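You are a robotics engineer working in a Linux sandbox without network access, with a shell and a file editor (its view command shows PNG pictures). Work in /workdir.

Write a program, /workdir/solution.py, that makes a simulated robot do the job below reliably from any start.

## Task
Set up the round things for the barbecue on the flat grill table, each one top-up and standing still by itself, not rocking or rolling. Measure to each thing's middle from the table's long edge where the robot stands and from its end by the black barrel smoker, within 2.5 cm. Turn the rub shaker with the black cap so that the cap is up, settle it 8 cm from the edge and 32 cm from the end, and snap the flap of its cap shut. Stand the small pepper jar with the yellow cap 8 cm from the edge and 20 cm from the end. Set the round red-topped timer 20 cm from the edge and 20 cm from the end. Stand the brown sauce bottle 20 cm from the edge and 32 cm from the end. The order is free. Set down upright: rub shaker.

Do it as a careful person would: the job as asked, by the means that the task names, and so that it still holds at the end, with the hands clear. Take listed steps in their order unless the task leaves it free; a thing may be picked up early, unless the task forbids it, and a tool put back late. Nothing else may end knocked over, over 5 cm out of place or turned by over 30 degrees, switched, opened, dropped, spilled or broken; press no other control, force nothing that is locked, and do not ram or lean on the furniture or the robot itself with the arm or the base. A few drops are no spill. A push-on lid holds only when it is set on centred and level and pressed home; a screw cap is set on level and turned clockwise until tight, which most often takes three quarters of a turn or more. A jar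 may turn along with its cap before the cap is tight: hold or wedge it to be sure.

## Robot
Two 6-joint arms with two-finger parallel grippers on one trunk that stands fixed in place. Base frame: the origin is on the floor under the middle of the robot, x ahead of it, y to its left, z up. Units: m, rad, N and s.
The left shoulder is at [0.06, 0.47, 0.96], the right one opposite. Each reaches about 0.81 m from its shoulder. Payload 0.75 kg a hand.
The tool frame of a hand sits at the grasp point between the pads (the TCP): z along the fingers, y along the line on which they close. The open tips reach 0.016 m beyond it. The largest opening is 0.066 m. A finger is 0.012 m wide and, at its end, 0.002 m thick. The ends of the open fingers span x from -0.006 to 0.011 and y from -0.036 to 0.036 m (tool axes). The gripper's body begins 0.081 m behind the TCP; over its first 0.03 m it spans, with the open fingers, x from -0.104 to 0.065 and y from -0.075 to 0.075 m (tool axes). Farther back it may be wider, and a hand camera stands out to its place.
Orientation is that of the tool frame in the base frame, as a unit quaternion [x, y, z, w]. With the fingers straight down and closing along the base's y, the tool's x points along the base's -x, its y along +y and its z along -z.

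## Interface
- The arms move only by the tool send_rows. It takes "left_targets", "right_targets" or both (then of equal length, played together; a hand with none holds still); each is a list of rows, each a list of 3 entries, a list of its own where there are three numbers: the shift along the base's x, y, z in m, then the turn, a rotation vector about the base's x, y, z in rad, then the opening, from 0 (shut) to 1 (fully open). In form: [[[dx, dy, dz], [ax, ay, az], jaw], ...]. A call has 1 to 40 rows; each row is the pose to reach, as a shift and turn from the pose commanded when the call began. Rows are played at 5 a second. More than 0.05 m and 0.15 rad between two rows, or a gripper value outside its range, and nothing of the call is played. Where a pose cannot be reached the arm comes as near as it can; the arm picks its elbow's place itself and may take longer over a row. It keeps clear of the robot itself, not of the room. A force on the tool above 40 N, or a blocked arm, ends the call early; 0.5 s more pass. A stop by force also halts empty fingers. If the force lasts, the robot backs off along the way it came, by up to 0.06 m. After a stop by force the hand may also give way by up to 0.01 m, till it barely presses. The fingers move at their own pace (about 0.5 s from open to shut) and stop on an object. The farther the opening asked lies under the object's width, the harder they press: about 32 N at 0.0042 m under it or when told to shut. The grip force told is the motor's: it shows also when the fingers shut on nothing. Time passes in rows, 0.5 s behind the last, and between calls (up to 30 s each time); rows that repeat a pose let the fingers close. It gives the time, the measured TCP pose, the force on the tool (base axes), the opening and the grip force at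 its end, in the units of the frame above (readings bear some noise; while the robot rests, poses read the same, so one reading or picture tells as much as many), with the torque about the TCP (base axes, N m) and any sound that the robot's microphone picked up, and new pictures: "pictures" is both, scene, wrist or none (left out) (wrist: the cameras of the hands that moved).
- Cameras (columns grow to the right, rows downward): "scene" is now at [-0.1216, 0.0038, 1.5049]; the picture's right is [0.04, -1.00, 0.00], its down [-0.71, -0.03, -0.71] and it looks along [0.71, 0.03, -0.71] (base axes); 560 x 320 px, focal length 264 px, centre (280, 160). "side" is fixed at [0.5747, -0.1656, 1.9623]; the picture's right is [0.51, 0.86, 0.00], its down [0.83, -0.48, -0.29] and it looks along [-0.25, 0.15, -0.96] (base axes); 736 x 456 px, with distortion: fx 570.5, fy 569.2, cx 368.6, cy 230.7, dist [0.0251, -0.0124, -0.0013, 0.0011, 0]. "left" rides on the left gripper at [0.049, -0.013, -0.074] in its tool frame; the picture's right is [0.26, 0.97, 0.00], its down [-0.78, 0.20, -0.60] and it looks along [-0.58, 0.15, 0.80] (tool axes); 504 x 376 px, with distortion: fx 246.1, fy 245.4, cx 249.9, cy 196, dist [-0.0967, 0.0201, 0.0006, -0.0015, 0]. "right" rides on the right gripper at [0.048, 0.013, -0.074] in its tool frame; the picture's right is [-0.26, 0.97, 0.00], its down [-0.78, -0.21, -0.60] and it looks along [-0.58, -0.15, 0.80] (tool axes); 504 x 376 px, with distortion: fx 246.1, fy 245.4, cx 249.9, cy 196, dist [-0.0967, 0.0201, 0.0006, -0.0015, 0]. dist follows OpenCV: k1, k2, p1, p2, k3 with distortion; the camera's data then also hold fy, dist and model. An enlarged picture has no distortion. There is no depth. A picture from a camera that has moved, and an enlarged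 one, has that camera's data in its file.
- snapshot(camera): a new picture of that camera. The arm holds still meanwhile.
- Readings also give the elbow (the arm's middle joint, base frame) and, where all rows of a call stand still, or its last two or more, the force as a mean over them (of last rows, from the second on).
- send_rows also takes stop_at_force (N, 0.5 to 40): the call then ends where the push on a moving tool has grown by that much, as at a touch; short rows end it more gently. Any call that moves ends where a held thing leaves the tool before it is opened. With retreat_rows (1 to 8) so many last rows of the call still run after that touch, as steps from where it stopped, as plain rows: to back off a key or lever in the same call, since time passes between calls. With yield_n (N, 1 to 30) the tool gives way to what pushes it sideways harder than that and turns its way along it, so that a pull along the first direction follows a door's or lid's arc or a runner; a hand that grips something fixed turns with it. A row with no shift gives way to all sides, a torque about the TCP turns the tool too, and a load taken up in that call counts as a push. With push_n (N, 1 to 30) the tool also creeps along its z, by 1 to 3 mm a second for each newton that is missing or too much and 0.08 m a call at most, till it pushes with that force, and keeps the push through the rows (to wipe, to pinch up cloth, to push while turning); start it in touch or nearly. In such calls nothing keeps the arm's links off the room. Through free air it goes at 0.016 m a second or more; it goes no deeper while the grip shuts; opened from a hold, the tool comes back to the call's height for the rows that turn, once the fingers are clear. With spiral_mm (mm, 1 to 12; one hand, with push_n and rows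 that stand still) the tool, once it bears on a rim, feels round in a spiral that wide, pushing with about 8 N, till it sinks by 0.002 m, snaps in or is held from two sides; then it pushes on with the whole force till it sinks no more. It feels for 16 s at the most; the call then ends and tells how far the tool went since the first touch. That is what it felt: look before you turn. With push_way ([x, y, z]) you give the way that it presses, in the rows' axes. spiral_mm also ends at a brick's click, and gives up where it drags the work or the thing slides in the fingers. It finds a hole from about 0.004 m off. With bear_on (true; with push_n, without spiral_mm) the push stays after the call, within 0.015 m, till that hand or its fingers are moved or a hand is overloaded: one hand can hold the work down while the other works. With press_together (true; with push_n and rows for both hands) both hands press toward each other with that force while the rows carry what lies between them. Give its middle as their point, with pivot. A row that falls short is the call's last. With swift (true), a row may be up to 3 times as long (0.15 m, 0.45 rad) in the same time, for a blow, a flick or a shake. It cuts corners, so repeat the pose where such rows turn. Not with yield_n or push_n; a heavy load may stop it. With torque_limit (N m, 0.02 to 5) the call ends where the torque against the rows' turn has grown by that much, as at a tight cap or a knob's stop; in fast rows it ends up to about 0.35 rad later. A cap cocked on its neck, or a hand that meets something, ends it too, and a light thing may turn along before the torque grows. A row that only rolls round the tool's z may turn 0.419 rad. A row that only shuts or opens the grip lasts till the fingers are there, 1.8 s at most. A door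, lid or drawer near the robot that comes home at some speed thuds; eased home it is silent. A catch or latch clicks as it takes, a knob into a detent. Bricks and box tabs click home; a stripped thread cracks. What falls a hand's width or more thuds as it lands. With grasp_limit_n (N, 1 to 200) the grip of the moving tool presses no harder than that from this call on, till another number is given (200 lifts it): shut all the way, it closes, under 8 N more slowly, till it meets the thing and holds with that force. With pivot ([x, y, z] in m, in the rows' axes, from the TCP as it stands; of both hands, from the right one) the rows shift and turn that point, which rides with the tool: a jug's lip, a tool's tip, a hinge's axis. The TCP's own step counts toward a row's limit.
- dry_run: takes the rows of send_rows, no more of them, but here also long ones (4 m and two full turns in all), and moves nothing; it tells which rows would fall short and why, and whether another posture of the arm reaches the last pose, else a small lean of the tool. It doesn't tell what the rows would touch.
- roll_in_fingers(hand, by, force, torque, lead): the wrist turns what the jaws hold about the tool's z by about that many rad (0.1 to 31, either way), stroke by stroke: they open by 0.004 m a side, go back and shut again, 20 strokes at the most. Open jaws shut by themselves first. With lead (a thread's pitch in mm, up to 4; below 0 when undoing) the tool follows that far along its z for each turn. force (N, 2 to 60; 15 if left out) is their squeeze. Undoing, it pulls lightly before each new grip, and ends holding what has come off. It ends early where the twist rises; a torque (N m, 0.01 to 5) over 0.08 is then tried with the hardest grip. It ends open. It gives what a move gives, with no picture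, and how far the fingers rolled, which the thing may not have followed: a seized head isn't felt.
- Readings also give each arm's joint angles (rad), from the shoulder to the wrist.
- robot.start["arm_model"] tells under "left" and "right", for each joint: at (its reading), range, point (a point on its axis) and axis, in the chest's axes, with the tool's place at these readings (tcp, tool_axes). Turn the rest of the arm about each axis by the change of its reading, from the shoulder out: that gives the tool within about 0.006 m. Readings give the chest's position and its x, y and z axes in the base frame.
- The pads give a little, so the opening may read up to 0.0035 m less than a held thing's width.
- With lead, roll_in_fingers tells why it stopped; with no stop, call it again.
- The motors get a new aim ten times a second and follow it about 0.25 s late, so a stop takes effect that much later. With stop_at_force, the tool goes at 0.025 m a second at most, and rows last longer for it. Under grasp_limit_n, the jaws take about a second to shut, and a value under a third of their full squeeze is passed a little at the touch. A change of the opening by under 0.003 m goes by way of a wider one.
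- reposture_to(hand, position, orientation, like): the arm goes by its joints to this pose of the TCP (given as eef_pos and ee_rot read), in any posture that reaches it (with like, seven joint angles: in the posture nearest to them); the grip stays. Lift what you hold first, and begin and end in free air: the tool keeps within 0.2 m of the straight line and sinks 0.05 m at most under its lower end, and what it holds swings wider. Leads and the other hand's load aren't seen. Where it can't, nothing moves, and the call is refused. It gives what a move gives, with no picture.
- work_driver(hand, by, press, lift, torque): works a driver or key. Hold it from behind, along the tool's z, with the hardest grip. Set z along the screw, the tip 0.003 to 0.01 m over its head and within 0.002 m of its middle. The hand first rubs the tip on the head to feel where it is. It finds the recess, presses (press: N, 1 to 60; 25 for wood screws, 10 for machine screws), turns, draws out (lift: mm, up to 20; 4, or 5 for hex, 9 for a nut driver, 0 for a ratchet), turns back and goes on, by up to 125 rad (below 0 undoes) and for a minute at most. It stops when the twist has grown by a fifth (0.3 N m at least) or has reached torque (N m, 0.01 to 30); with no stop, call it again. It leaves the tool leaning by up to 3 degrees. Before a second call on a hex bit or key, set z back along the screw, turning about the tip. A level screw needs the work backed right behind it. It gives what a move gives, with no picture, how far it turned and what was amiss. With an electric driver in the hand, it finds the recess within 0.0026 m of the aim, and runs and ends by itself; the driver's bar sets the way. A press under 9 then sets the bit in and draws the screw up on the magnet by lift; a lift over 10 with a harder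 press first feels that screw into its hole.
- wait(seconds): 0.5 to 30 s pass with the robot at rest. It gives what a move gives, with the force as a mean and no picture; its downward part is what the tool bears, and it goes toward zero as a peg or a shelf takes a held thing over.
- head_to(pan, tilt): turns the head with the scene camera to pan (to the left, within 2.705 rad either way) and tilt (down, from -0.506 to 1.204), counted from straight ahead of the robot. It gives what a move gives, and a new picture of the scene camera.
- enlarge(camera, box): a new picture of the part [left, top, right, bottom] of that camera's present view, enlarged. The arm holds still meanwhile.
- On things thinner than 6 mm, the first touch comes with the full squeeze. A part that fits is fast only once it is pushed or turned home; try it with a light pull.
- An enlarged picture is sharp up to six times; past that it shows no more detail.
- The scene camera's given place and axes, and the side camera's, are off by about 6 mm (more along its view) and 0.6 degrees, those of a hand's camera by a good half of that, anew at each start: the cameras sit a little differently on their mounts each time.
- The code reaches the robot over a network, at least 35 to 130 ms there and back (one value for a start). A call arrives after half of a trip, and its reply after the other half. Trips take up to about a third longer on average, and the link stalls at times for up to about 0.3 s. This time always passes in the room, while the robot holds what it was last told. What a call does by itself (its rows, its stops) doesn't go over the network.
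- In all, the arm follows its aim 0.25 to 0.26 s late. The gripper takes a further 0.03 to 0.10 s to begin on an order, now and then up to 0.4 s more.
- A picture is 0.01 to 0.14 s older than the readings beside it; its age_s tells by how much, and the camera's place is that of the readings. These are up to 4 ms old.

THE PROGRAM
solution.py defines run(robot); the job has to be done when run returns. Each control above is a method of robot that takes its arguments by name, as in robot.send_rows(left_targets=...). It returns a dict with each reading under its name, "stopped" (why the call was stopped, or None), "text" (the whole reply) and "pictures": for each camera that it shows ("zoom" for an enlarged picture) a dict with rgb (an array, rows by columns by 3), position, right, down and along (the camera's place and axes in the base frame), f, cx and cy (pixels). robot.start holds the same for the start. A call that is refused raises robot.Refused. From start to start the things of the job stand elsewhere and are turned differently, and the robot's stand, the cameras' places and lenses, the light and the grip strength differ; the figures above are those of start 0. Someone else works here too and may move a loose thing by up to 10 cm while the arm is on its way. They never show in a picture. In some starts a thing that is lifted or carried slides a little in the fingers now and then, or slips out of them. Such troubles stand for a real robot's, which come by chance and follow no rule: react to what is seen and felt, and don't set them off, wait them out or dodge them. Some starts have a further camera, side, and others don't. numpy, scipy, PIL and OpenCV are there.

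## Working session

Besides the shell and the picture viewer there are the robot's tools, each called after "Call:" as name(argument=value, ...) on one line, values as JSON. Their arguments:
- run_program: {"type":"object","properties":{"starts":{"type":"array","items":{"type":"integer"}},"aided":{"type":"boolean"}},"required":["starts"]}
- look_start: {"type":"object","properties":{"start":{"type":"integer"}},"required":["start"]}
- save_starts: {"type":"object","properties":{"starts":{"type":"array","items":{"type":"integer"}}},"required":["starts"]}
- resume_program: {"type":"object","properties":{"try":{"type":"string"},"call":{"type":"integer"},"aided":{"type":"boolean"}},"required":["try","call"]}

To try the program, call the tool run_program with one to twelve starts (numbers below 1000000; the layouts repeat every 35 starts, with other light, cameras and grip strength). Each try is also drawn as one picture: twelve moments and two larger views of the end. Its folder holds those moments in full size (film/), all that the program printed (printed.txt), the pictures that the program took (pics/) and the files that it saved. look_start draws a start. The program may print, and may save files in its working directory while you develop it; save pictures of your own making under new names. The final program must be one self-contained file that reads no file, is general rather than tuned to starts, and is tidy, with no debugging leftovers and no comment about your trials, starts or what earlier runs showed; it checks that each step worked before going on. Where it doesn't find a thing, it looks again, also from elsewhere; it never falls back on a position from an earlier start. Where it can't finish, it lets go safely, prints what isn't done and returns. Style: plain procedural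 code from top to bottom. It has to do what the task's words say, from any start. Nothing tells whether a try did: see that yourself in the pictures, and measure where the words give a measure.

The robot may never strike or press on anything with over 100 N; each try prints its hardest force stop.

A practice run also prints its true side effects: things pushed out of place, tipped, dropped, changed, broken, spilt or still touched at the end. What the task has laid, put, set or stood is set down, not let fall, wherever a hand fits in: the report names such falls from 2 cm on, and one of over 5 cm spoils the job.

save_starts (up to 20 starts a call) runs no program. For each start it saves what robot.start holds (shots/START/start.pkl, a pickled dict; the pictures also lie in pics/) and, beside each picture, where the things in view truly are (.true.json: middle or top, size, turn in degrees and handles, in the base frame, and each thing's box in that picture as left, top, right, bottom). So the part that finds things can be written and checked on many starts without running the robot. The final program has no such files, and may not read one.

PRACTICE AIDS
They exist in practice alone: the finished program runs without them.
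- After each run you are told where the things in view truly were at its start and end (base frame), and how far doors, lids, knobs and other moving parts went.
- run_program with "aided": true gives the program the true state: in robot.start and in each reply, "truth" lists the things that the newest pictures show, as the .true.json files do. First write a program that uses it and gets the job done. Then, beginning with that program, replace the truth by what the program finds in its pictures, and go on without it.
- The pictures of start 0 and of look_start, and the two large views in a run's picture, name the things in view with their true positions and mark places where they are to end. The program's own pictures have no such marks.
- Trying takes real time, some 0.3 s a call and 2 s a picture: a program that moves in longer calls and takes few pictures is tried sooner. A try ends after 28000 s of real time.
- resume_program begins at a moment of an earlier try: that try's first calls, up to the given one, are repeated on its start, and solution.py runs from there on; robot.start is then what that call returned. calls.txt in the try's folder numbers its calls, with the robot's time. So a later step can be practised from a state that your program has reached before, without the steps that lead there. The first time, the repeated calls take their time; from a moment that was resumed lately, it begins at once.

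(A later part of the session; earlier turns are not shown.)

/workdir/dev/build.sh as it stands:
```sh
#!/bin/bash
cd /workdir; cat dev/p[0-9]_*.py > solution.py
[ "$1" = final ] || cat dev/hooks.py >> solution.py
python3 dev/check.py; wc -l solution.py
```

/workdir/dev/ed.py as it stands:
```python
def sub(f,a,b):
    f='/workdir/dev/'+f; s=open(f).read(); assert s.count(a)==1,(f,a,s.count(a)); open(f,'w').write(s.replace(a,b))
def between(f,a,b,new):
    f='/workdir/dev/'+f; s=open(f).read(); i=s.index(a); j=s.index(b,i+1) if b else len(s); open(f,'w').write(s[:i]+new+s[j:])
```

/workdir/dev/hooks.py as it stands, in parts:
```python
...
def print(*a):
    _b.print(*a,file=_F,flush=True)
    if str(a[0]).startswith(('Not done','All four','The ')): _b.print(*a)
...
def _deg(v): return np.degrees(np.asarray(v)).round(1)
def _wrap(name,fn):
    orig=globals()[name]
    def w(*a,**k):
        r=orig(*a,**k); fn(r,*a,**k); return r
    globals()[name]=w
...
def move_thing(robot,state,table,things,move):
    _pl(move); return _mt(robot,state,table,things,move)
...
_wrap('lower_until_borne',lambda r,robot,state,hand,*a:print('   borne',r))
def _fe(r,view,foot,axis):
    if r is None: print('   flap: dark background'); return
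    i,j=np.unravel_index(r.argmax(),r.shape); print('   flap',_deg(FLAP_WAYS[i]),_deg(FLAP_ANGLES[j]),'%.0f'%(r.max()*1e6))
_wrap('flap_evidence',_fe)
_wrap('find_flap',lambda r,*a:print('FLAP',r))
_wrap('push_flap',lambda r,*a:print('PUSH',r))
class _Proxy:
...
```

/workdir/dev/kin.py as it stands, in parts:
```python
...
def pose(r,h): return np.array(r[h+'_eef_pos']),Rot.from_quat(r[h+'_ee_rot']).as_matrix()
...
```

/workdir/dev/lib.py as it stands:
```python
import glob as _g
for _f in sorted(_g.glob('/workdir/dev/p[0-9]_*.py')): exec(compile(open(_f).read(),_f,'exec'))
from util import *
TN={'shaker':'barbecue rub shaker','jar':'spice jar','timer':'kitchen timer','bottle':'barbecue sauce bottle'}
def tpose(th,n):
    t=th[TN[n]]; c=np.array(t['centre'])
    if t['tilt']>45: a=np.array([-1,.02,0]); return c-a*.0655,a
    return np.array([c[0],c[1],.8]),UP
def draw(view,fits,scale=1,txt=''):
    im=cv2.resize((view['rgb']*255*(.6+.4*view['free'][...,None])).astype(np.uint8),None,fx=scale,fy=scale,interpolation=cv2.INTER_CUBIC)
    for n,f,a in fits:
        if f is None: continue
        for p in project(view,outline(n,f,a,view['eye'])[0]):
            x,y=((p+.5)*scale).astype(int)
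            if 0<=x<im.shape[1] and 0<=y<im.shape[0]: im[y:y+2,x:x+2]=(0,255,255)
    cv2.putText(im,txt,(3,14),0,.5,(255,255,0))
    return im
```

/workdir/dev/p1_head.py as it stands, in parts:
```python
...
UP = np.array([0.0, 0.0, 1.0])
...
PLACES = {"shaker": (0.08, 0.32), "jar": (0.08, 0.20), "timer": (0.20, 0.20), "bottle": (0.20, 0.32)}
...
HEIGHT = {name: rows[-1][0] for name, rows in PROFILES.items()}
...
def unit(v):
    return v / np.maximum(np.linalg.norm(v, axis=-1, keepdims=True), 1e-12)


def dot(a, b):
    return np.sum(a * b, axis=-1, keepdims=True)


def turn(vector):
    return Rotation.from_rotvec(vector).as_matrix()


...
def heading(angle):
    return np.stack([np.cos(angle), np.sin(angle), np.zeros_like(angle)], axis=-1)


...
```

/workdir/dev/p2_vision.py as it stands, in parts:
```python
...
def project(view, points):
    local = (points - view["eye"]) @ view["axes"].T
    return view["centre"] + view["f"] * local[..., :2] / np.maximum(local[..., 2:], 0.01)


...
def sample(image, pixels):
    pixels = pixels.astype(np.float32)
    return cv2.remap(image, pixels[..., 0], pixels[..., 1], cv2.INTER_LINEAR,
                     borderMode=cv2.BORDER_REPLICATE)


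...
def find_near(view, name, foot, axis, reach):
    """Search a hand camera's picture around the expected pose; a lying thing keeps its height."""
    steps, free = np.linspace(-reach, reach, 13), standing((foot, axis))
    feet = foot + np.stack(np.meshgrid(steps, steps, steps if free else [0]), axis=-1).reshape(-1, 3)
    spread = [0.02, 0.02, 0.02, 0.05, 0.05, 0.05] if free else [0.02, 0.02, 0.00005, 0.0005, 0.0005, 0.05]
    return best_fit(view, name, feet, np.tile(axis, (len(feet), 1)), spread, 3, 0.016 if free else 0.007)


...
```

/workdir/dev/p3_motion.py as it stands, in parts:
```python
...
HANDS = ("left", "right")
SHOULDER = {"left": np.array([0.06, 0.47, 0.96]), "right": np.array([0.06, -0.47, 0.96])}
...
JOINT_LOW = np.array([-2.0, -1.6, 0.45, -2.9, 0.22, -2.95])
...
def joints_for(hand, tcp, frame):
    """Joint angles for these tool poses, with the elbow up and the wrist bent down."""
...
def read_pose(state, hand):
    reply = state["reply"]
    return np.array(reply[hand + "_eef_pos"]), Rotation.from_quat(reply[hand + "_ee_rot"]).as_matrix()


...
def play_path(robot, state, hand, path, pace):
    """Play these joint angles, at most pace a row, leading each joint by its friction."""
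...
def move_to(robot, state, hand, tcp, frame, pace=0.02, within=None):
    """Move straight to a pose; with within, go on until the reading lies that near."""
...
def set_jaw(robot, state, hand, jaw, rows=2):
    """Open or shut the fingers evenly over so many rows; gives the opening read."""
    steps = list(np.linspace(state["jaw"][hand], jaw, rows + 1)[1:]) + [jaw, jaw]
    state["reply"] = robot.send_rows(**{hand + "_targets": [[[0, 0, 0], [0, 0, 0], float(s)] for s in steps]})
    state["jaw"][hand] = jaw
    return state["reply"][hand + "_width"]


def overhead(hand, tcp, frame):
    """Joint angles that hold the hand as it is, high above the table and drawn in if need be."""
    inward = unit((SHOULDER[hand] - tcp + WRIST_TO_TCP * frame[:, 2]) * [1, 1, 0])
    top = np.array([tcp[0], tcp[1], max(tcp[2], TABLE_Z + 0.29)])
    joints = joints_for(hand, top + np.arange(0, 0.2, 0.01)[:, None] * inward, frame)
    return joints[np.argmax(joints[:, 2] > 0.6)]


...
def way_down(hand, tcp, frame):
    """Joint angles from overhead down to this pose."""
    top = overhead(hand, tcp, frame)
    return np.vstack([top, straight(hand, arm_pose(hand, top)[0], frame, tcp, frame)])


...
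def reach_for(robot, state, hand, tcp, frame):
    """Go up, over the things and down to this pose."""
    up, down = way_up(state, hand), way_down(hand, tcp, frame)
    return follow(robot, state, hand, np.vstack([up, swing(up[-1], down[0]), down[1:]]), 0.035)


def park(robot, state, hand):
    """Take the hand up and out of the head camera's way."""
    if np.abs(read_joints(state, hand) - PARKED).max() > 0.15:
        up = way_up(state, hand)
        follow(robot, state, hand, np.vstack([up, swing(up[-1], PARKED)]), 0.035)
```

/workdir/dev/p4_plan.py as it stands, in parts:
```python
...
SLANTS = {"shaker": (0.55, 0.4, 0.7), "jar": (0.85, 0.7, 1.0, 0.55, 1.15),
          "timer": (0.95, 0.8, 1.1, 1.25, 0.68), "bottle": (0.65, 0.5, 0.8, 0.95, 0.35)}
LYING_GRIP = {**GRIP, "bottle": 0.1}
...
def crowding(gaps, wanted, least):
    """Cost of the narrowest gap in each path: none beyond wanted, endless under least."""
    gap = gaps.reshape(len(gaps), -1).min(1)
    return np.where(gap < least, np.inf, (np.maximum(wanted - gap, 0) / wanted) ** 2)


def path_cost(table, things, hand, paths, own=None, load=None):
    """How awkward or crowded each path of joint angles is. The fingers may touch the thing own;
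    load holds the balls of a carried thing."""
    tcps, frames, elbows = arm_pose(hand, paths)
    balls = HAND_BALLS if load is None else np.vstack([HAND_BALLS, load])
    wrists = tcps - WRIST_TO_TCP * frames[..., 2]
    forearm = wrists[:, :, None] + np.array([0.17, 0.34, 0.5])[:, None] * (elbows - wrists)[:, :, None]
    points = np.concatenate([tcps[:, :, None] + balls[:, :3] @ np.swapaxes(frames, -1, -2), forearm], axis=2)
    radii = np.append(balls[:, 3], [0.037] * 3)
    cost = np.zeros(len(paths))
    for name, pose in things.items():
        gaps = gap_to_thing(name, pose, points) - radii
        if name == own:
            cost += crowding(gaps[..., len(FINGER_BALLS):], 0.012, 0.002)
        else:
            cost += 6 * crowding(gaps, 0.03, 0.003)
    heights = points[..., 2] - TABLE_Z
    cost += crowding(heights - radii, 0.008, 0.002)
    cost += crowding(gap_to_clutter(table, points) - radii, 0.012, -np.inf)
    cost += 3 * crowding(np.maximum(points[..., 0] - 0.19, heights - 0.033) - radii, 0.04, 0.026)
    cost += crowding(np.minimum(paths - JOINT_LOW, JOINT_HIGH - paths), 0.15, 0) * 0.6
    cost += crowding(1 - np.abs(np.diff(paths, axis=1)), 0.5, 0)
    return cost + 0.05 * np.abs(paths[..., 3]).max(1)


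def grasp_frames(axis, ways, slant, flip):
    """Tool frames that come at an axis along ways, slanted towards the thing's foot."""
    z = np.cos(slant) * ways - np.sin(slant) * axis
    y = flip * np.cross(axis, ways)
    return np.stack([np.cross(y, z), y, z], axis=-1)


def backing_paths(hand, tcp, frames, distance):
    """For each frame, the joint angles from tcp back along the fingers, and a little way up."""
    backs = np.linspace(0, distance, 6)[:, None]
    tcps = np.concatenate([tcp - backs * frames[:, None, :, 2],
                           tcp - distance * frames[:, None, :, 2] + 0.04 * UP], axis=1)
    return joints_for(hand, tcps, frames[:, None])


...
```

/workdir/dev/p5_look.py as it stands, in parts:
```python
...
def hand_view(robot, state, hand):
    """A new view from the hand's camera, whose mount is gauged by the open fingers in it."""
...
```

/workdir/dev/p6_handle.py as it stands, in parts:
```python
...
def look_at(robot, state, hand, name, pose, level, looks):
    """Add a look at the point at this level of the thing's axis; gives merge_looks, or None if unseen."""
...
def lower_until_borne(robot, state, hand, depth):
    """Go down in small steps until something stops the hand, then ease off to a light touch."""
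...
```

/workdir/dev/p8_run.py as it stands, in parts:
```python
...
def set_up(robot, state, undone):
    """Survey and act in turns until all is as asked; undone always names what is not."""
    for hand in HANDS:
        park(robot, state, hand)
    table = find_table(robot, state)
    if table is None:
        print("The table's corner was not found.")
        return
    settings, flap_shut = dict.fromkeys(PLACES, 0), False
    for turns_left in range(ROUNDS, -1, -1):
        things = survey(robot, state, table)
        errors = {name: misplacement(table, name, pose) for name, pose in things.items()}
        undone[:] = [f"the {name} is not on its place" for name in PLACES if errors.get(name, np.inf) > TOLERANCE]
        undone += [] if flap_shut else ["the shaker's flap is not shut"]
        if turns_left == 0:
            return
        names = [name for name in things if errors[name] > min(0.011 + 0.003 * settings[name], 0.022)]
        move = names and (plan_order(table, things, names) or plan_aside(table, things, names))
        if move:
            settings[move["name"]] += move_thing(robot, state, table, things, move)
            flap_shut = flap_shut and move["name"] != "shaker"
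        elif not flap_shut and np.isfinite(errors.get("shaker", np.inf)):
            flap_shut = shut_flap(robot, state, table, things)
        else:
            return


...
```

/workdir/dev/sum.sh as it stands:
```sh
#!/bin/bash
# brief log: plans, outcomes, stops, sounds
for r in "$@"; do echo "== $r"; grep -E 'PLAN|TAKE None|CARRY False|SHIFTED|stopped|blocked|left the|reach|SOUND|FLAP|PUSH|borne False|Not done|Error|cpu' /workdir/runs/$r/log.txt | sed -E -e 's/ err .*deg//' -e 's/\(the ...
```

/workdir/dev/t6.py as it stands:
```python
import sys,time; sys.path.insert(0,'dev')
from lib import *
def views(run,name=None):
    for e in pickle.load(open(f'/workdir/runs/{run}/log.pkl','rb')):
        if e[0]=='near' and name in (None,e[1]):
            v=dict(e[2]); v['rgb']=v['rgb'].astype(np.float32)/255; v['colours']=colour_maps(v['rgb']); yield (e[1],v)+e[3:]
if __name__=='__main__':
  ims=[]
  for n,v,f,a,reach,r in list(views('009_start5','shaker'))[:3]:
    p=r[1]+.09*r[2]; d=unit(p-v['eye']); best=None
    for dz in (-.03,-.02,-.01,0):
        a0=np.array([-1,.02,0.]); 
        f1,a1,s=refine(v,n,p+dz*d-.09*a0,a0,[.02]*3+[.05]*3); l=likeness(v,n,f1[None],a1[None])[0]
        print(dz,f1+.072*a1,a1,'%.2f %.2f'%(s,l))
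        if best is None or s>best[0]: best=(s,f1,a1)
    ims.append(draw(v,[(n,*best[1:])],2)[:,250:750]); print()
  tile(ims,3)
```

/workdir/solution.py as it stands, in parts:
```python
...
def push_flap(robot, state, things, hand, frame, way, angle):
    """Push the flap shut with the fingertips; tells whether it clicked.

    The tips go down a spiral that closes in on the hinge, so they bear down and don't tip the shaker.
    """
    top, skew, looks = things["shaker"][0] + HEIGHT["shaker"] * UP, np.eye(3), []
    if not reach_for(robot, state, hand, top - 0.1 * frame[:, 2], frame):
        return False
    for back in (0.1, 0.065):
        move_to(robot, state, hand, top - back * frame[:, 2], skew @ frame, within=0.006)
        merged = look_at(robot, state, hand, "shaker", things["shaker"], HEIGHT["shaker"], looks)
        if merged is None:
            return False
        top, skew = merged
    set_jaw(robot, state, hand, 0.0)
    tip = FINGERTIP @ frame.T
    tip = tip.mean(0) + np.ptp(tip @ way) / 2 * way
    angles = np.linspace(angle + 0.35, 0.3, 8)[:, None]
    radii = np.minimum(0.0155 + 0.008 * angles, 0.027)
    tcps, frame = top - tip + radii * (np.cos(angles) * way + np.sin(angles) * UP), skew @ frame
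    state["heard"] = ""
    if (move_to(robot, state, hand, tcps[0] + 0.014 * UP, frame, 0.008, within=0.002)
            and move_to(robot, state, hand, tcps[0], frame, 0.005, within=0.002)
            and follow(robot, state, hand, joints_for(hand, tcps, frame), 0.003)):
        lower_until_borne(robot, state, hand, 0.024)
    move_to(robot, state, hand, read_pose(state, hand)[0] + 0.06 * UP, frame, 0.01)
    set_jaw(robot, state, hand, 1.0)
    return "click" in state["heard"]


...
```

View /workdir/dev/m.png

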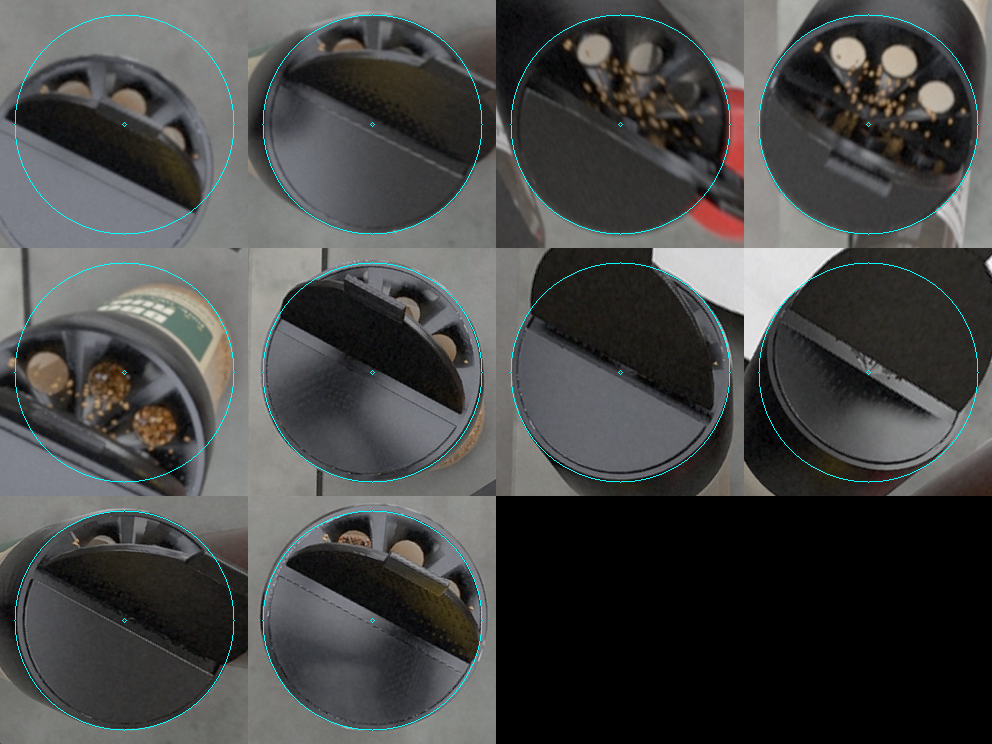

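```bash
cd /workdir; awk '/FLAP/{c++} c==1||c==3' runs/011_start8/log.txt | grep -v '   flap' | sed -E -e 's/\(the readings.*//' -e 's/stopped in (row [0-9]+).*passed its limit at/STOP \1/' -e 's/ +/ /g' | cut -c1-170 | head -75
```

```text
FLAP (array([0.5 , 0.866, 0. ]), np.float64(1.0471975511965976))
163 mv l [0.3285 0.0362 1.0322] err [-4.2 -2. -3.2] lat -2.0 0.8deg F [3.5, -6.9, 8.3] w 0.0656 
164 mv l [0.3344 0.0395 1.035 ] err [ 1.7 1.3 -0.4] lat 1.3 0.6deg F [-3.9, 6.4, -4.7] w 0.0656 
165 near shaker 0.51 vs expected [ -4.1 -10.8 -0.9] axis [-0.035 0.007 0.999]
 merged [0.3382 0.0284 0.9353] [-0.4 -1.8 -0. ]
166 mv l [0.3299 0.0276 0.997 ] err [ 1.4 -0.8 -2.6] lat -0.8 0.4deg F [8.5, -14.1, 7.1] w 0.0656 
167 near shaker 0.57 vs expected [-0.3 -0.9 0.1] axis [-0.035 0.01 0.999]
 merged [0.3375 0.028 0.9353] [-0.5 -1.9 0.2]
168 jaw 0.0 0.0 [0.3296 0.0277 0.9951] 25.9 
169 mv l [0.3381 0.0277 0.9884] err [ 0. -0.2 -3.4] lat -0.2 0.5deg F [-11.1, 19.9, -4.9] w 0.0 
170 mv l [0.3381 0.0274 0.9888] err [ 0. -0.5 -3. ] lat -0.5 0.4deg F [9.0, -14.7, 0.7] w 0.0 
171 mv l [0.3383 0.0276 0.9926] err [ 0.2 -0.3 0.8] lat -0.3 0.5deg F [7.0, -13.6, 0.5] w 0.0 
172 mv l [0.337 0.0293 0.9777] err [-1.1 1.4 -0.1] lat 1.4 0.5deg F [5.3, -10.8, 6.7] w 0.0 
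 TRUTH shaker flap ((0.344, 0.045, 0.94), None, 18.3)
173 mv l [0.3456 0.0392 0.9586] err [1.3 0.4 1.8] lat 0.4 0.2deg F [5.8, -8.9, 0.9] w 0.0 
 TRUTH shaker flap ((0.344, 0.045, 0.938), None, 11.1)
174 mv l [0.3461 0.0395 0.9572] err [0.5 0.3 2.6] lat 0.3 0.3deg F [6.6, -11.4, 5.4] w 0.0 
 SOUND ['heard: click']
 TRUTH barbecue rub shaker ((0.339, 0.034, 0.866), 0, None)
 TRUTH shaker flap ((0.345, 0.045, 0.936), None, -0.0)
175 mv l [0.3457 0.0388 0.9545] err [ 0.1 -0.4 1.3] lat -0.4 0.5deg F [-0.9, 0.1, 4.6] w 0.0 
 TRUTH barbecue rub shaker ((0.339, 0.034, 0.865), 0, None)
176 mv l [0.3456 0.0388 0.9546] err [ 0. -0.4 4.1] lat -0.4 0.8deg F [9.2, -14.0, 13.2] w 0.0 
 borne True
178 mv l [0.3448 0.0397 1.003 ] err [ -0.5 0.8 -11.6] lat 0.9 2.0deg F [-12.9, 21.2, -9.5] w 0.0 
179 jaw 1.0 0.0659 [0.3451 0.0393 1.0035] 0.0 
PUSH True
180 mv l [0.2989 0.4682 1.1675] err [-1.4 -1.8 9.5] lat -1.8 1.7deg F [11.5, -0.5, 7.7] w 0.0659 
181 mv r [ 0.3772 -0.0268 0.934 ] err [-8. -0. -8.5] lat 6.9 1.8deg F [3.5, 2.3, 4.8] w 0.0659 
182 near shaker 0.66 vs expected [-0.7 -1.9 13.3] axis [ 0.027 -0.038 0.999]
183 mv r [ 0.2967 -0.0164 0.9472] err [ 2.1 -1.5 4.7] lat -2.6 2.6deg F [2.5, 1.2, 6.9] w 0.0659 
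184 near shaker 0.40 vs expected [-13.6 -25.7 9.3] axis [-0.007 -0.034 0.999]
185 mv r [ 0.3058 -0.469 1.1626] err [5.5 1. 4.6] lat 1.0 0.8deg F [-9.5, 1.6, -11.6] w 0.0659 
FLAP (array([-0.3827, -0.9239, 0. ]), np.float64(0.5235987755982988))
197 mv l [0.3356 0.0479 1.0292] err [-1.7 -0.8 -6.2] lat -1.8 0.4deg F [10.9, -16.5, 8.0] w 0.0659 
198 mv l [0.3358 0.0489 1.0343] err [-1.5 0.2 -1.1] lat -0.9 0.3deg F [-6.8, 10.1, -9.3] w 0.0659 
199 near shaker 0.37 vs expected [ -4.2 -6.7 -24.2] axis [-0.053 0.071 0.996]
 merged [0.3345 0.0437 0.911 ] [-3.6 -2.6 -0. ]
200 mv l [0.3268 0.0519 0.9739] err [-0.9 1.4 -1.4] lat 0.4 0.3deg F [12.3, -18.4, 3.3] w 0.0659 
201 near shaker 0.38 vs expected [ 0.8 -6.1 -17.4] axis [-0.072 0.081 0.994]
 merged [0.3327 0.0414 0.8991] [-3.6 -3.2 -0.7]
202 jaw 0.0 0.0 [0.3264 0.0523 0.9731] 26.1 
 TRUTH barbecue rub shaker ((0.34, 0.031, 0.866), 3, None)
203 mv l [0.3298 0.0317 0.9566] err [ 0.6 0.3 10. ] lat 0.6 1.0deg F [-5.9, 12.5, 5.0] w 0.0 
 TRUTH barbecue rub shaker ((0.34, 0.03, 0.867), 4, None)
204 mv l [0.3299 0.0294 0.9566] err [ 0.7 -2. 10. ] lat -0.9 1.6deg F [4.1, -4.9, 23.0] w 0.0 
 TRUTH barbecue rub shaker ((0.34, 0.032, 0.866), 2, None)
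205 mv l [0.3298 0.0329 0.9556] err [0.6 1.5 9. ] lat 1.5 0.6deg F [-3.6, 5.8, 22.5] w 0.0 
 TRUTH barbecue rub shaker ((0.341, 0.027, 0.867), 5, None)
206 mv l [0.3319 0.0246 0.9587] err [ 2.7 -6.8 26.1] lat -2.9 3.2deg F [-5.9, 11.3, -4.0] w 0.0 STOP row 8 43 N 
 TRUTH barbecue rub shaker ((0.342, 0.029, 0.867), 4, None)
207 mv l [0.3328 0.0271 0.9575] err [ 3.6 -4.3 24.9] lat -0.5 3.4deg F [5.7, -7.4, 28.8] w 0.0 
 TRUTH barbecue rub shaker ((0.34, 0.03, 0.866), 3, None)
208 mv l [0.3299 0.0293 0.9566] err [ 0.7 -2.1 24. ] lat -1.1 2.6deg F [0.0, 1.1, 11.6] w 0.0 STOP row 7 42 N 
 TRUTH barbecue rub shaker ((0.341, 0.029, 0.867), 4, None)
209 mv l [0.3313 0.0276 0.9568] err [ 2.1 -3.8 24.2] lat -1.2 3.2deg F [1.9, -2.3, 26.8] w 0.0 
 TRUTH barbecue rub shaker ((0.341, 0.03, 0.866), 3, None)
210 mv l [0.331 0.0299 0.9571] err [ 1.8 -1.5 24.5] lat 0.1 2.6deg F [-5.9, 9.4, -3.3] w 0.0 STOP row 8 40 N 
 TRUTH barbecue rub shaker ((0.34, 0.029, 0.866), 3, None)
211 mv l [0.33 0.0279 0.9564] err [ 0.8 -3.5 23.8] lat -2.0 3.0deg F [0.3, 1.4, 27.3] w 0.0 
 TRUTH barbecue rub shaker ((0.341, 0.029, 0.867), 3, None)
212 mv l [0.3315 0.0288 0.9572] err [ 3.4 -0.2 36.6] lat 2.1 3.1deg F [-2.1, 1.4, 1.5] w 0.0 STOP row 12 40 N 
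 TRUTH barbecue rub shaker ((0.342, 0.027, 0.867), 5, None)
213 mv l [0.3321 0.0245 0.9576] err [ 4. -4.5 37. ] lat -0.4 4.3deg F [-1.5, 4.2, 33.7] w 0.0 
 TRUTH barbecue rub shaker ((0.342, 0.025, 0.867), 6, None)
214 mv l [0.3337 0.0224 0.958 ] err [ 1.6 -2.1 4.4] lat -0.4 1.2deg F [2.9, -3.5, 33.0] w 0.0 
 TRUTH barbecue rub shaker ((0.343, 0.026, 0.867), 6, None)
215 mv l [0.3342 0.0227 0.9591] err [ 2.1 -1.8 5.1] lat 0.1 1.2deg F [6.2, -10.9, 7.4] w 0.0 STOP row 3 40 N 
 TRUTH barbecue rub shaker ((0.342, 0.027, 0.867), 4, None)
216 mv l [0.3319 0.025 0.958 ] err [-0.2 0.5 4. ] lat 0.1 0.1deg F [-1.1, 3.3, 9.0] w 0.0 
 TRUTH barbecue rub shaker ((0.341, 0.028, 0.867), 3, None)
 borne True
 TRUTH barbecue rub shaker ((0.34, 0.031, 0.865), 0, None)
218 mv l [0.3296 0.0289 1.0112] err [-0.8 2. -6. ] lat 0.9 0.7deg F [-11.2, 17.5, -8.4] w 0.0 
219 jaw 1.0 0.0659 [0.3299 0.0284 1.0114] 0.2 
```

```bash
cd /workdir; grep -B12 -A12 -m1 'stopped' runs/011_start0/log.txt | sed -E -e 's/ +/ /g' | cut -c1-330
```

```text
 merged [0.7228 0.1788 0.9577] [ 5. 2.7 -1.3]
75 mv l [0.6857 0.1922 0.9901] err [-1.9 0.4 4. ] lat -0.0 1.2deg F [-23.6, 10.9, -4.0] w 0.0659 
76 mv l [0.6875 0.193 0.9864] err [-0.1 1.2 0.3] lat 1.1 0.4deg F [-22.1, 12.6, -3.1] w 0.0659 
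78 near bottle 0.40 vs expected [-1. 2.2 -3.1] axis [ 0.075 -0.09 0.993]
 merged [0.7225 0.1808 0.9555] [ 4.8 2.6 -2.3]
79 mv l [0.6951 0.1909 0.9767] err [-0.5 0.2 -0.6] lat -0.0 0.6deg F [-22.5, 8.8, -1.5] w 0.0659 
80 mv l [0.7226 0.1814 0.9548] err [ 0.1 0.6 -0.7] lat 0.6 0.5deg F [-30.0, 12.6, -4.2] w 0.0659 
81 jaw 0.0 0.0565 [0.7227 0.1813 0.9547] 31.7 
TAKE (array([123.5, -0. , 94.5]), array([-11.5, -7.1, -0.5]), array([-0.4, 4.1, 4.3]))
 TRUTH barbecue sauce bottle ((0.723, 0.187, 0.92), 0, None)
83 mv l [0.7237 0.1805 0.9809] err [ 1. -0.7 -0.9] lat -0.3 0.2deg F [-27.0, 11.8, -9.6] w 0.0565 
 TRUTH barbecue sauce bottle ((0.715, 0.184, 0.907), 0, None)
84 mv l [0.7161 0.1767 0.968 ] err [266.9 148.1 -13.8] lat 238.7 1.5deg F [-31.0, 14.8, -9.5] w 0.0569 stopped in row 4 (left hand): the force on the tool passed its limit at 40 N (the readings are from after the stop); the commanded pose is now the measured one 
 TRUTH barbecue sauce bottle ((0.712, 0.185, 0.894), 1, None)
85 mv l [0.7139 0.1775 0.955 ] err [264.7 148.9 -26.8] lat 237.8 2.5deg F [-32.0, 14.8, -8.0] w 0.0565 stopped in row 6 (left hand): the force on the tool passed its limit at 40 N (the readings are from after the stop); the commanded pose is now the measured one 
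 TRUTH barbecue sauce bottle ((0.709, 0.182, 0.893), 0, None)
86 mv l [0.7104 0.1743 0.9549] err [261.2 145.7 -26.9] lat 233.5 2.5deg F [-31.0, 14.8, -6.6] w 0.0565 stopped in row 9 (left hand): the force on the tool passed its limit at 40 N (the readings are from after the stop); the commanded pose is now the measured one 
CARRY False
 TRUTH barbecue sauce bottle ((0.711, 0.181, 0.894), 1, None)
87 mv l [0.7121 0.1737 0.9548] err [ 1.7 -0.6 3.9] lat 0.3 1.3deg F [24.2, -13.3, 7.0] w 0.0565 
 TRUTH barbecue sauce bottle ((0.71, 0.181, 0.893), 0, None)
88 mv l [0.7111 0.1741 0.9549] err [ 0.7 -0.2 4.1] lat 0.3 0.6deg F [-14.7, 6.5, 4.1] w 0.0565 
 TRUTH barbecue sauce bottle ((0.709, 0.182, 0.893), 0, None)
 borne True
 TRUTH barbecue sauce bottle ((0.709, 0.181, 0.893), 0, None)
```

```bash
cd /workdir; cp dev/p7_flap.py dev/old_p7_flap.txt; cat > dev/p7_flap.py <<'E'
# ---------------------------------------------------------------- the shaker's flap
# The flap is a half disc, hinged across the middle of the cap's top. Open, it uncovers three tan holes.

FLAP_WAYS = heading(np.arange(0, 2 * np.pi, np.pi / 36))  # directions in which it may point when shut
HOLE_AREA = 60e-6
FINGERTIP = np.array([[x, y, 0.016] for x in (-0.003, 0.009) for y in (-0.002, 0.002)])  # of the shut fingers


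def cap_marks(view, foot, axis):
    """What the cap's top shows: the direction of its uncovered holes, as long as they are many,
    and for each of FLAP_WAYS how clearly a hinge line runs across it."""

    def colours_at(offsets):
        return sample(view["rgb"], project(view, foot + HEIGHT["shaker"] * axis + offsets - dot(offsets, axis) * UP))

    cell = 0.0005
    grid = np.moveaxis(np.mgrid[-0.03:0.03:cell, -0.03:0.03:cell, 0:1], 0, -1)[:, :, 0]
    rgb = cv2.GaussianBlur(colours_at(grid), (0, 0), 1.5) / np.clip(np.median(view["rgb"]) / 0.45, 0.6, 1.3)
    disc = cv2.getStructuringElement(cv2.MORPH_ELLIPSE, (27, 27))
    warm = cv2.morphologyEx(rgb[..., 0] - rgb[..., 2], cv2.MORPH_TOPHAT, disc) > 0.055
    holes = warm & (rgb[..., 0] > 0.22) & (np.abs(np.linalg.norm(grid, axis=2) - 0.0175) < 0.0055)
    hinge = []
    for way in FLAP_WAYS:
        band = np.arange(-0.004, 0.0041, cell)[:, None, None] * way
        level = np.log(colours_at(band + np.linspace(-0.02, 0.02, 41)[:, None] * np.cross(UP, way)).mean(2) + 0.04)
        hinge.append(np.abs(np.clip(level[3:] - level[:-3], -0.25, 0.25).mean(1)).max())
    return unit(grid[holes]).sum(0) * cell ** 2 / HOLE_AREA, np.array(hinge)
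E
cat > dev/t14.py <<'E'
from t6 import *
for run in sys.argv[1:]:
  print(run)
  for n,v,f,a,reach,r in list(views(run,'shaker')):
    d=unit(r[1]+HEIGHT['shaker']*r[2]-v['eye']); el=-np.degrees(np.arcsin(d[2]))
    if a[2]>.5 and el>25:
        h,g=cap_marks(v,*r[1:])
        print(' az %4.0f el %2.0f sc %.2f dz %3.0f| holes %.2f dir %4.0f | hinge %3.0f %.2f (median %.2f)'%(np.degrees(np.arctan2(d[1],d[0])),el,r[0],(r[1][2]-.8)*1e3,np.linalg.norm(h),np.degrees(np.arctan2(h[1],h[0])),g.argmax()*5%180,g.max(),np.median(g)))
E
python3 dev/t14.py 013_start8 011_start8 011_start20 010_start5 011_start0
```

```text
013_start8
 az   14 el 83 sc 0.24 dz   1| holes 0.27 dir  148 | hinge  70 0.21 (median 0.07)
 az   -8 el 63 sc 0.50 dz   1| holes 0.55 dir  110 | hinge  60 0.25 (median 0.05)
 az  -58 el 36 sc 0.58 dz   1| holes 1.42 dir   94 | hinge  60 0.19 (median 0.08)
 az -108 el 49 sc 0.54 dz  -1| holes 3.58 dir   66 | hinge  65 0.17 (median 0.10)
 az -126 el 76 sc 0.33 dz -26| holes 1.23 dir   12 | hinge  45 0.14 (median 0.09)
 az  151 el 73 sc 0.46 dz -11| holes 0.60 dir   41 | hinge  60 0.22 (median 0.08)
 az  113 el 53 sc 0.53 dz  10| holes 0.00 dir    0 | hinge  60 0.25 (median 0.04)
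 az   53 el 41 sc 0.58 dz   1| holes 0.00 dir    0 | hinge  60 0.25 (median 0.06)
 az   -5 el 63 sc 0.61 dz  -4| holes 0.02 dir  122 | hinge  60 0.25 (median 0.04)
 az  -61 el 85 sc 0.50 dz -10| holes 1.37 dir   69 | hinge  60 0.23 (median 0.07)
011_start8
 az    1 el 67 sc 0.51 dz  -1| holes 0.03 dir  125 | hinge  65 0.24 (median 0.05)
 az    8 el 59 sc 0.57 dz  -1| holes 0.00 dir    0 | hinge  65 0.25 (median 0.04)
 az  -40 el 68 sc 0.37 dz -24| holes 0.84 dir  135 | hinge  50 0.06 (median 0.04)
 az  -40 el 58 sc 0.38 dz -41| holes 3.41 dir  144 | hinge 150 0.14 (median 0.05)
 az  -42 el 69 sc 0.38 dz -42| holes 1.18 dir  138 | hinge  70 0.05 (median 0.04)
 az  -41 el 53 sc 0.40 dz -46| holes 0.00 dir    0 | hinge  65 0.11 (median 0.03)
 az  -40 el 68 sc 0.36 dz -22| holes 0.54 dir  129 | hinge  65 0.06 (median 0.04)
 az  -40 el 58 sc 0.35 dz -24| holes 1.66 dir  128 | hinge 125 0.08 (median 0.04)
011_start20
 az   52 el 70 sc 0.54 dz  -2| holes 0.00 dir    0 | hinge  70 0.25 (median 0.06)
 az   44 el 70 sc 0.61 dz  -1| holes 0.00 dir    0 | hinge  70 0.22 (median 0.07)
 az  173 el 77 sc 0.41 dz -24| holes 0.61 dir   68 | hinge  65 0.18 (median 0.06)
 az -169 el 69 sc 0.52 dz  -2| holes 1.22 dir   54 | hinge  70 0.22 (median 0.06)
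010_start5
 az   21 el 74 sc 0.63 dz  -2| holes 0.00 dir    0 | hinge  20 0.25 (median 0.05)
 az   18 el 69 sc 0.64 dz  -2| holes 0.00 dir    0 | hinge  20 0.25 (median 0.06)
 az  -73 el 77 sc 0.35 dz  -4| holes 1.43 dir   44 | hinge  25 0.22 (median 0.06)
 az   50 el 73 sc 0.56 dz  -4| holes 0.00 dir    0 | hinge  25 0.19 (median 0.06)
 az   43 el 67 sc 0.57 dz  -1| holes 0.00 dir    0 | hinge  20 0.24 (median 0.06)
 az   52 el 73 sc 0.55 dz  -3| holes 0.00 dir    0 | hinge  20 0.19 (median 0.07)
 az   43 el 68 sc 0.57 dz  -1| holes 0.00 dir    0 | hinge  20 0.20 (median 0.06)
011_start0
 az  -23 el 66 sc 0.32 dz  15| holes 1.32 dir  135 | hinge  70 0.18 (median 0.07)
 az  -44 el 67 sc 0.43 dz  -4| holes 2.85 dir   78 | hinge  70 0.25 (median 0.06)
 az   17 el 68 sc 0.55 dz  -2| holes 0.00 dir    0 | hinge  60 0.22 (median 0.05)
 az   14 el 60 sc 0.60 dz  -1| holes 0.00 dir    0 | hinge  65 0.23 (median 0.03)
 az  -33 el 69 sc 0.45 dz  -4| holes 1.30 dir   89 | hinge  65 0.25 (median 0.05)
 az  -27 el 63 sc 0.57 dz  -2| holes 1.20 dir   95 | hinge  70 0.25 (median 0.05)
 az  -27 el 68 sc 0.37 dz -13| holes 1.30 dir  103 | hinge  70 0.25 (median 0.05)
 az  -38 el 65 sc 0.42 dz  -4| holes 1.58 dir   90 | hinge  70 0.25 (median 0.05)
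 az  -31 el 69 sc 0.46 dz  -3| holes 1.23 dir   90 | hinge  70 0.25 (median 0.04)
 az  -28 el 62 sc 0.56 dz  -2| holes 1.37 dir   95 | hinge  70 0.25 (median 0.05)
 az  -31 el 69 sc 0.48 dz  -4| holes 1.22 dir   91 | hinge  70 0.25 (median 0.05)
 az  -27 el 63 sc 0.56 dz  -2| holes 1.23 dir   94 | hinge  70 0.25 (median 0.06)
 az  -23 el 68 sc 0.38 dz -22| holes 1.22 dir  109 | hinge  65 0.21 (median 0.06)
 az  -46 el 68 sc 0.34 dz  -4| holes 1.71 dir   86 | hinge  70 0.24 (median 0.04)
 az  -31 el 69 sc 0.48 dz  -3| holes 1.30 dir   92 | hinge  70 0.25 (median 0.05)
 az  -27 el 62 sc 0.57 dz  -3| holes 1.28 dir   94 | hinge  70 0.25 (median 0.05)
 az  -22 el 68 sc 0.35 dz -19| holes 1.16 dir  123 | hinge  65 0.22 (median 0.06)
 az  -50 el 67 sc 0.35 dz  -4| holes 1.89 dir   86 | hinge  70 0.24 (median 0.05)
 az  -24 el 68 sc 0.36 dz -20| holes 1.22 dir  117 | hinge  65 0.21 (median 0.05)
 az  -48 el 66 sc 0.36 dz  -4| holes 1.81 dir   86 | hinge  65 0.25 (median 0.04)
 az  -20 el 66 sc 0.32 dz   8| holes 0.55 dir  137 | hinge  70 0.13 (median 0.05)
 az  -50 el 68 sc 0.44 dz  -4| holes 2.06 dir   75 | hinge  65 0.25 (median 0.05)
 az   16 el 67 sc 0.58 dz   1| holes 0.00 dir    0 | hinge  55 0.19 (median 0.04)
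 az   13 el 61 sc 0.60 dz  -1| holes 0.00 dir    0 | hinge  65 0.21 (median 0.02)
```

```bash
cd /workdir/dev; cat >> p7_flap.py <<'E'


def cap_poses(table, things, way):
    """Poses from which a hand camera looks down on the cap at a slant, those that face way first."""
    top, poses = things["shaker"][0] + HEIGHT["shaker"] * UP, []
    for hand, lean in itertools.product(HANDS, (0.3, 0.45, 0.6)):
        outward = unit((top - SHOULDER[hand]) * [1, 1, 0])
        frames = grasp_frames(UP, outward, np.pi / 2 - lean, 1) @ turn(np.linspace(-2.5, 2.5, 21)[:, None] * UP)
        tcps, sights = top - frames @ CAP_IN_SIGHT, frames @ unit(CAP_IN_SIGHT - HAND_CAMERA)
        costs = path_cost(table, things, hand, np.array([way_down(hand, *pose) for pose in zip(tcps, frames)]))
        costs += 20 * (np.arcsin(-sights[:, 2]) - 0.85) ** 2 + unit(sights * [1, 1, 0]) @ way
        poses += zip(costs, itertools.repeat(hand), tcps, frames, unit(sights * [1, 1, 0]))
    return [pose[1:] for pose in sorted(poses, key=lambda pose: pose[0]) if pose[0] < 2.5]


def look_at_cap(robot, state, table, things, way, count):
    """Look at the cap from up to count sides, until holes show; gives the summed cap_marks, or None."""
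    tried, marks, last = [], [], None
    for hand, tcp, frame, sight in cap_poses(table, things, way):
        if len(marks) == count or marks and np.linalg.norm(marks[-1][0]) > 1:
            break
        if any(sight @ other > 0.5 for other in tried):
            continue
        if last not in (None, hand):
            park(robot, state, last)
        tried, last = tried + [sight], hand
        if reach_for(robot, state, hand, tcp, frame):
            view = hand_view(robot, state, hand)
            score, foot, axis = find_near(view, "shaker", *things["shaker"], 0.024)
            if score > CLEAR:
                marks.append(cap_marks(view, foot, axis))
    for hand in HANDS:
        park(robot, state, hand)
    return [sum(column) for column in zip(*marks)] or None


def plan_push(table, things, way):
    """The hand and the frame, nearly upright, with which to push the flap shut; None if none reaches."""
    top, pushes = things["shaker"][0] + HEIGHT["shaker"] * UP, []
    around = heading(np.arange(0, 2 * np.pi, np.pi / 12))
    for hand, lean in itertools.product(HANDS, (0, 0.15, 0.3, 0.45)):
        frames = grasp_frames(UP, around, np.pi / 2 - lean, 1)
        costs = path_cost(table, things, hand, backing_paths(hand, top + 0.016 * UP, frames, 0.07), "shaker")
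        pushes += zip(costs + lean * (1 - 0.5 * around @ way), itertools.repeat(hand), frames)
    cost, hand, frame = min(pushes, key=lambda push: push[0])
    return (hand, frame) if np.isfinite(cost) else None


def push_flap(robot, state, things, hand, frame, way):
    """Push the flap shut with the fingertips; tells whether it clicked.

    The tips go down a spiral that closes in on the hinge, so they bear down and don't tip the shaker.
    """
    expected = things["shaker"][0] + HEIGHT["shaker"] * UP
    top, skew, looks = expected, np.eye(3), []
    if not reach_for(robot, state, hand, top - frame @ CAP_IN_SIGHT + 0.015 * UP, frame):
        return False
    for above in (0.015, 0.0):
        move_to(robot, state, hand, top - frame @ CAP_IN_SIGHT + above * UP, skew @ frame, within=0.006)
        merged = look_at(robot, state, hand, "shaker", things["shaker"], HEIGHT["shaker"], looks)
        if merged is None or abs(merged[0][2] - expected[2]) > 0.016:
            return False
        top, skew = merged
    set_jaw(robot, state, hand, 0.0)
    tip = FINGERTIP @ frame.T
    tip = tip.mean(0) + np.ptp(tip @ way) / 2 * way
    angles = np.linspace(2.0, 0.3, 12)[:, None]
    radii = np.minimum(0.0155 + 0.008 * angles, 0.027)
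    tcps, frame = top - tip + radii * (np.cos(angles) * way + np.sin(angles) * UP), skew @ frame
    state["heard"] = ""
    if (move_to(robot, state, hand, tcps[0] + 0.016 * UP, frame, 0.008, within=0.002)
            and move_to(robot, state, hand, tcps[0], frame, 0.005, within=0.002)
            and play_path(robot, state, hand, joints_for(hand, tcps, frame), 0.003)):
        lower_until_borne(robot, state, hand, 0.024)
    move_to(robot, state, hand, read_pose(state, hand)[0] + 0.06 * UP, frame, 0.01)
    set_jaw(robot, state, hand, 1.0)
    return "click" in state["heard"]


def shut_flap(robot, state, table, things):
    """Push the flap home and look at it again; tells whether it is shut.

    Where no hole shows, the flap may still be ajar, so both halves of the cap's top are pressed.
    """
    marks = look_at_cap(robot, state, table, things, np.zeros(3), 4)
    if marks is None:
        return False
    holes, hinge = marks
    way = FLAP_WAYS[np.argmax(hinge * (FLAP_WAYS @ holes >= 0))]
    gaping, pressed, clicked = np.linalg.norm(holes) > 0.5, 0, False
    for way in [way] if gaping else [way, -way]:
        push = plan_push(table, things, way)
        if push:
            clicked = push_flap(robot, state, things, *push, way)
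            pressed += clicked is not None
            park(robot, state, push[0])
        if clicked:
            break
    if not clicked and pressed < 2:
        return False
    marks = look_at_cap(robot, state, table, things, way, 1)
    return marks is None or np.linalg.norm(marks[0]) < 0.5


E
python3 - <<'E'
from ed import *
sub('p7_flap.py','''HOLE_AREA = 60e-6
''','''HOLE_AREA = 60e-6
CLEAR = 0.45  # least score of a fit that places the cap well enough to read its top
HAND_CAMERA = np.array([0.049, 0.0, -0.074])  # in the tool frame, as is the next
CAP_IN_SIGHT = np.array([-0.03, 0.0, 0.055])
''')
sub('p7_flap.py','''    """Push the flap shut with the fingertips; tells whether it clicked.
''','''    """Push the flap shut with the fingertips; tells whether it clicked, or None if it was not pressed.
''')
sub('p7_flap.py','''+ 0.015 * UP, frame):
        return False''','''+ 0.015 * UP, frame):
        return None''')
sub('p7_flap.py','''> 0.016:
            return False''','''> 0.016:
            return None''')
sub('p7_flap.py','''    if (move_to(robot, state, hand, tcps[0] + 0.016 * UP, frame, 0.008, within=0.002)
            and move_to(robot, state, hand, tcps[0], frame, 0.005, within=0.002)
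            and play_path(robot, state, hand, joints_for(hand, tcps, frame), 0.003)):
        lower_until_borne(robot, state, hand, 0.024)
''','''    pressed = (move_to(robot, state, hand, tcps[0] + 0.016 * UP, frame, 0.008, within=0.002)
               and move_to(robot, state, hand, tcps[0], frame, 0.005, within=0.002)
               and play_path(robot, state, hand, joints_for(hand, tcps, frame), 0.003)
               and lower_until_borne(robot, state, hand, 0.024))
''')
sub('p7_flap.py','''    return "click" in state["heard"]
''','''    return "click" in state["heard"] or (False if pressed else None)
''')
sub('p4_plan.py','''    cost += crowding(1 - np.abs''','''    cost += 8 * crowding(paths[..., 2] - JOINT_LOW[2], 0.7, 0)  # a straight elbow's friction trips the force stop
    cost += crowding(1 - np.abs''')
sub('p4_plan.py','(0.65, 0.5, 0.8, 0.95, 0.35)','(0.65, 0.5, 0.8, 0.35, 0.2)')
sub('p3_motion.py','joints[:, 2] > 0.6)','joints[:, 2] > 1.15)')
sub('p8_run.py','''            settings[move["name"]] += move_thing(robot, state, table, things, move)
            flap_shut = flap_shut and move["name"] != "shaker"
        elif not flap_shut and np.isfinite(errors.get("shaker", np.inf)):
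            flap_shut = shut_flap(robot, state, table, things)
''','''            arrived = move_thing(robot, state, table, things, move)
            settings[move["name"]] += arrived
            flap_shut = flap_shut and (arrived or move["name"] != "shaker")
        elif not flap_shut and pushes < 5 and np.isfinite(errors.get("shaker", np.inf)):
            flap_shut, pushes = shut_flap(robot, state, table, things), pushes + 1
''')
sub('p8_run.py','settings, flap_shut = dict.fromkeys(PLACES, 0), False','settings, flap_shut, pushes = dict.fromkeys(PLACES, 0), False, 0')
between('hooks.py','def _fe(','_wrap(\'push_flap\'','''def _fe(r,view,foot,axis):
    h,g=r; d=unit(foot+HEIGHT['shaker']*axis-view['eye'])
    print('   CAP az %.0f el %.0f holes %.2f dir %.0f hinge %d %.2f'%(_deg(np.arctan2(d[1],d[0])),-_deg(np.arcsin(d[2])),np.linalg.norm(h),_deg(np.arctan2(h[1],h[0])),g.argmax()*5%180,g.max()))
_wrap('cap_marks',_fe)
_wrap('shut_flap',lambda r,*a:print('FLAP',r))
''')
E
cat ed.py; grep -n -A3 "shut_flap'" hooks.py; sed -i 's/SOUND|FLAP|/SOUND|CAP|FLAP|/' sum.sh; ./build.sh
```

```text
def sub(f,a,b):
    f='/workdir/dev/'+f; s=open(f).read(); assert s.count(a)==1,(f,a,s.count(a)); open(f,'w').write(s.replace(a,b))
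def between(f,a,b,new):
    f='/workdir/dev/'+f; s=open(f).read(); i=s.index(a); j=s.index(b,i+1) if b else len(s); open(f,'w').write(s[:i]+new+s[j:])
65:_wrap('shut_flap',lambda r,*a:print('FLAP',r))
66-_wrap('push_flap',lambda r,*a:print('PUSH',r))
67-class _Proxy:
68-    def __init__(s,r): s._r=r; s.start=r.start; s.Refused=r.Refused
1300 solution.py
```

Call:
resume_program(try="011_start8", call=152, aided=true)

```text
start 8: the program ran to its end; ended at 423 s after 56 calls; force stops 0; side effects: none; picture: runs/014_start8/film.png
truly, at the start (base frame, m): barbecue rub shaker middle [0.416, 0.294, 0.834], turned -89.0 degrees; grill table front top [0.38, 0.585, 0.8], turned -90.0 degrees; shaker flap middle [0.334, 0.293, 0.84], turned to 62.0 degrees (shut 0.0, open 130.0); spice jar middle [0.547, 0.072, 0.85], turned 124.0 degrees; kitchen timer middle [0.616, 0.158, 0.817], turned 149.0 degrees; barbecue sauce bottle middle [0.743, 0.218, 0.893], turned 75.0 degrees; black sifter cap middle [0.357, 0.296, 0.834], turned -89.0 degrees; dinner plate middle [0.41, 0.26, 0.812], turned -90.0 degrees; lid middle [0.547, 0.072, 0.894], turned 124.0 degrees
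truly, at the end (base frame, m): barbecue rub shaker middle [0.339, 0.035, 0.865], turned 81.0 degrees; grill table front top [0.38, 0.585, 0.8], turned -90.0 degrees; shaker flap middle [0.345, 0.046, 0.936], turned to -0.0 degrees (shut 0.0, open 130.0); spice jar middle [0.329, -0.083, 0.85], turned 124.0 degrees; kitchen timer middle [0.443, -0.076, 0.817], turned 176.0 degrees; barbecue sauce bottle middle [0.453, 0.042, 0.893], turned 91.0 degrees; dinner plate middle [0.41, 0.26, 0.812], turned -90.0 degrees
truly, parts that move: shaker flap turns from 0 (shut) to 130 (open) degrees: 62 at the start, -0 to 62 on the way, -0 at the end; sauce flip lid turns from 0 (shut) to 150 (open) degrees: -0 at the start, -0 to -0 on the way, -0 at the end; dial turns from 0 (shut) to 355 (open) degrees: -0 at the start, -0 to -0 on the way, -0 at the end
All four things stand on their places, flap shut.
```

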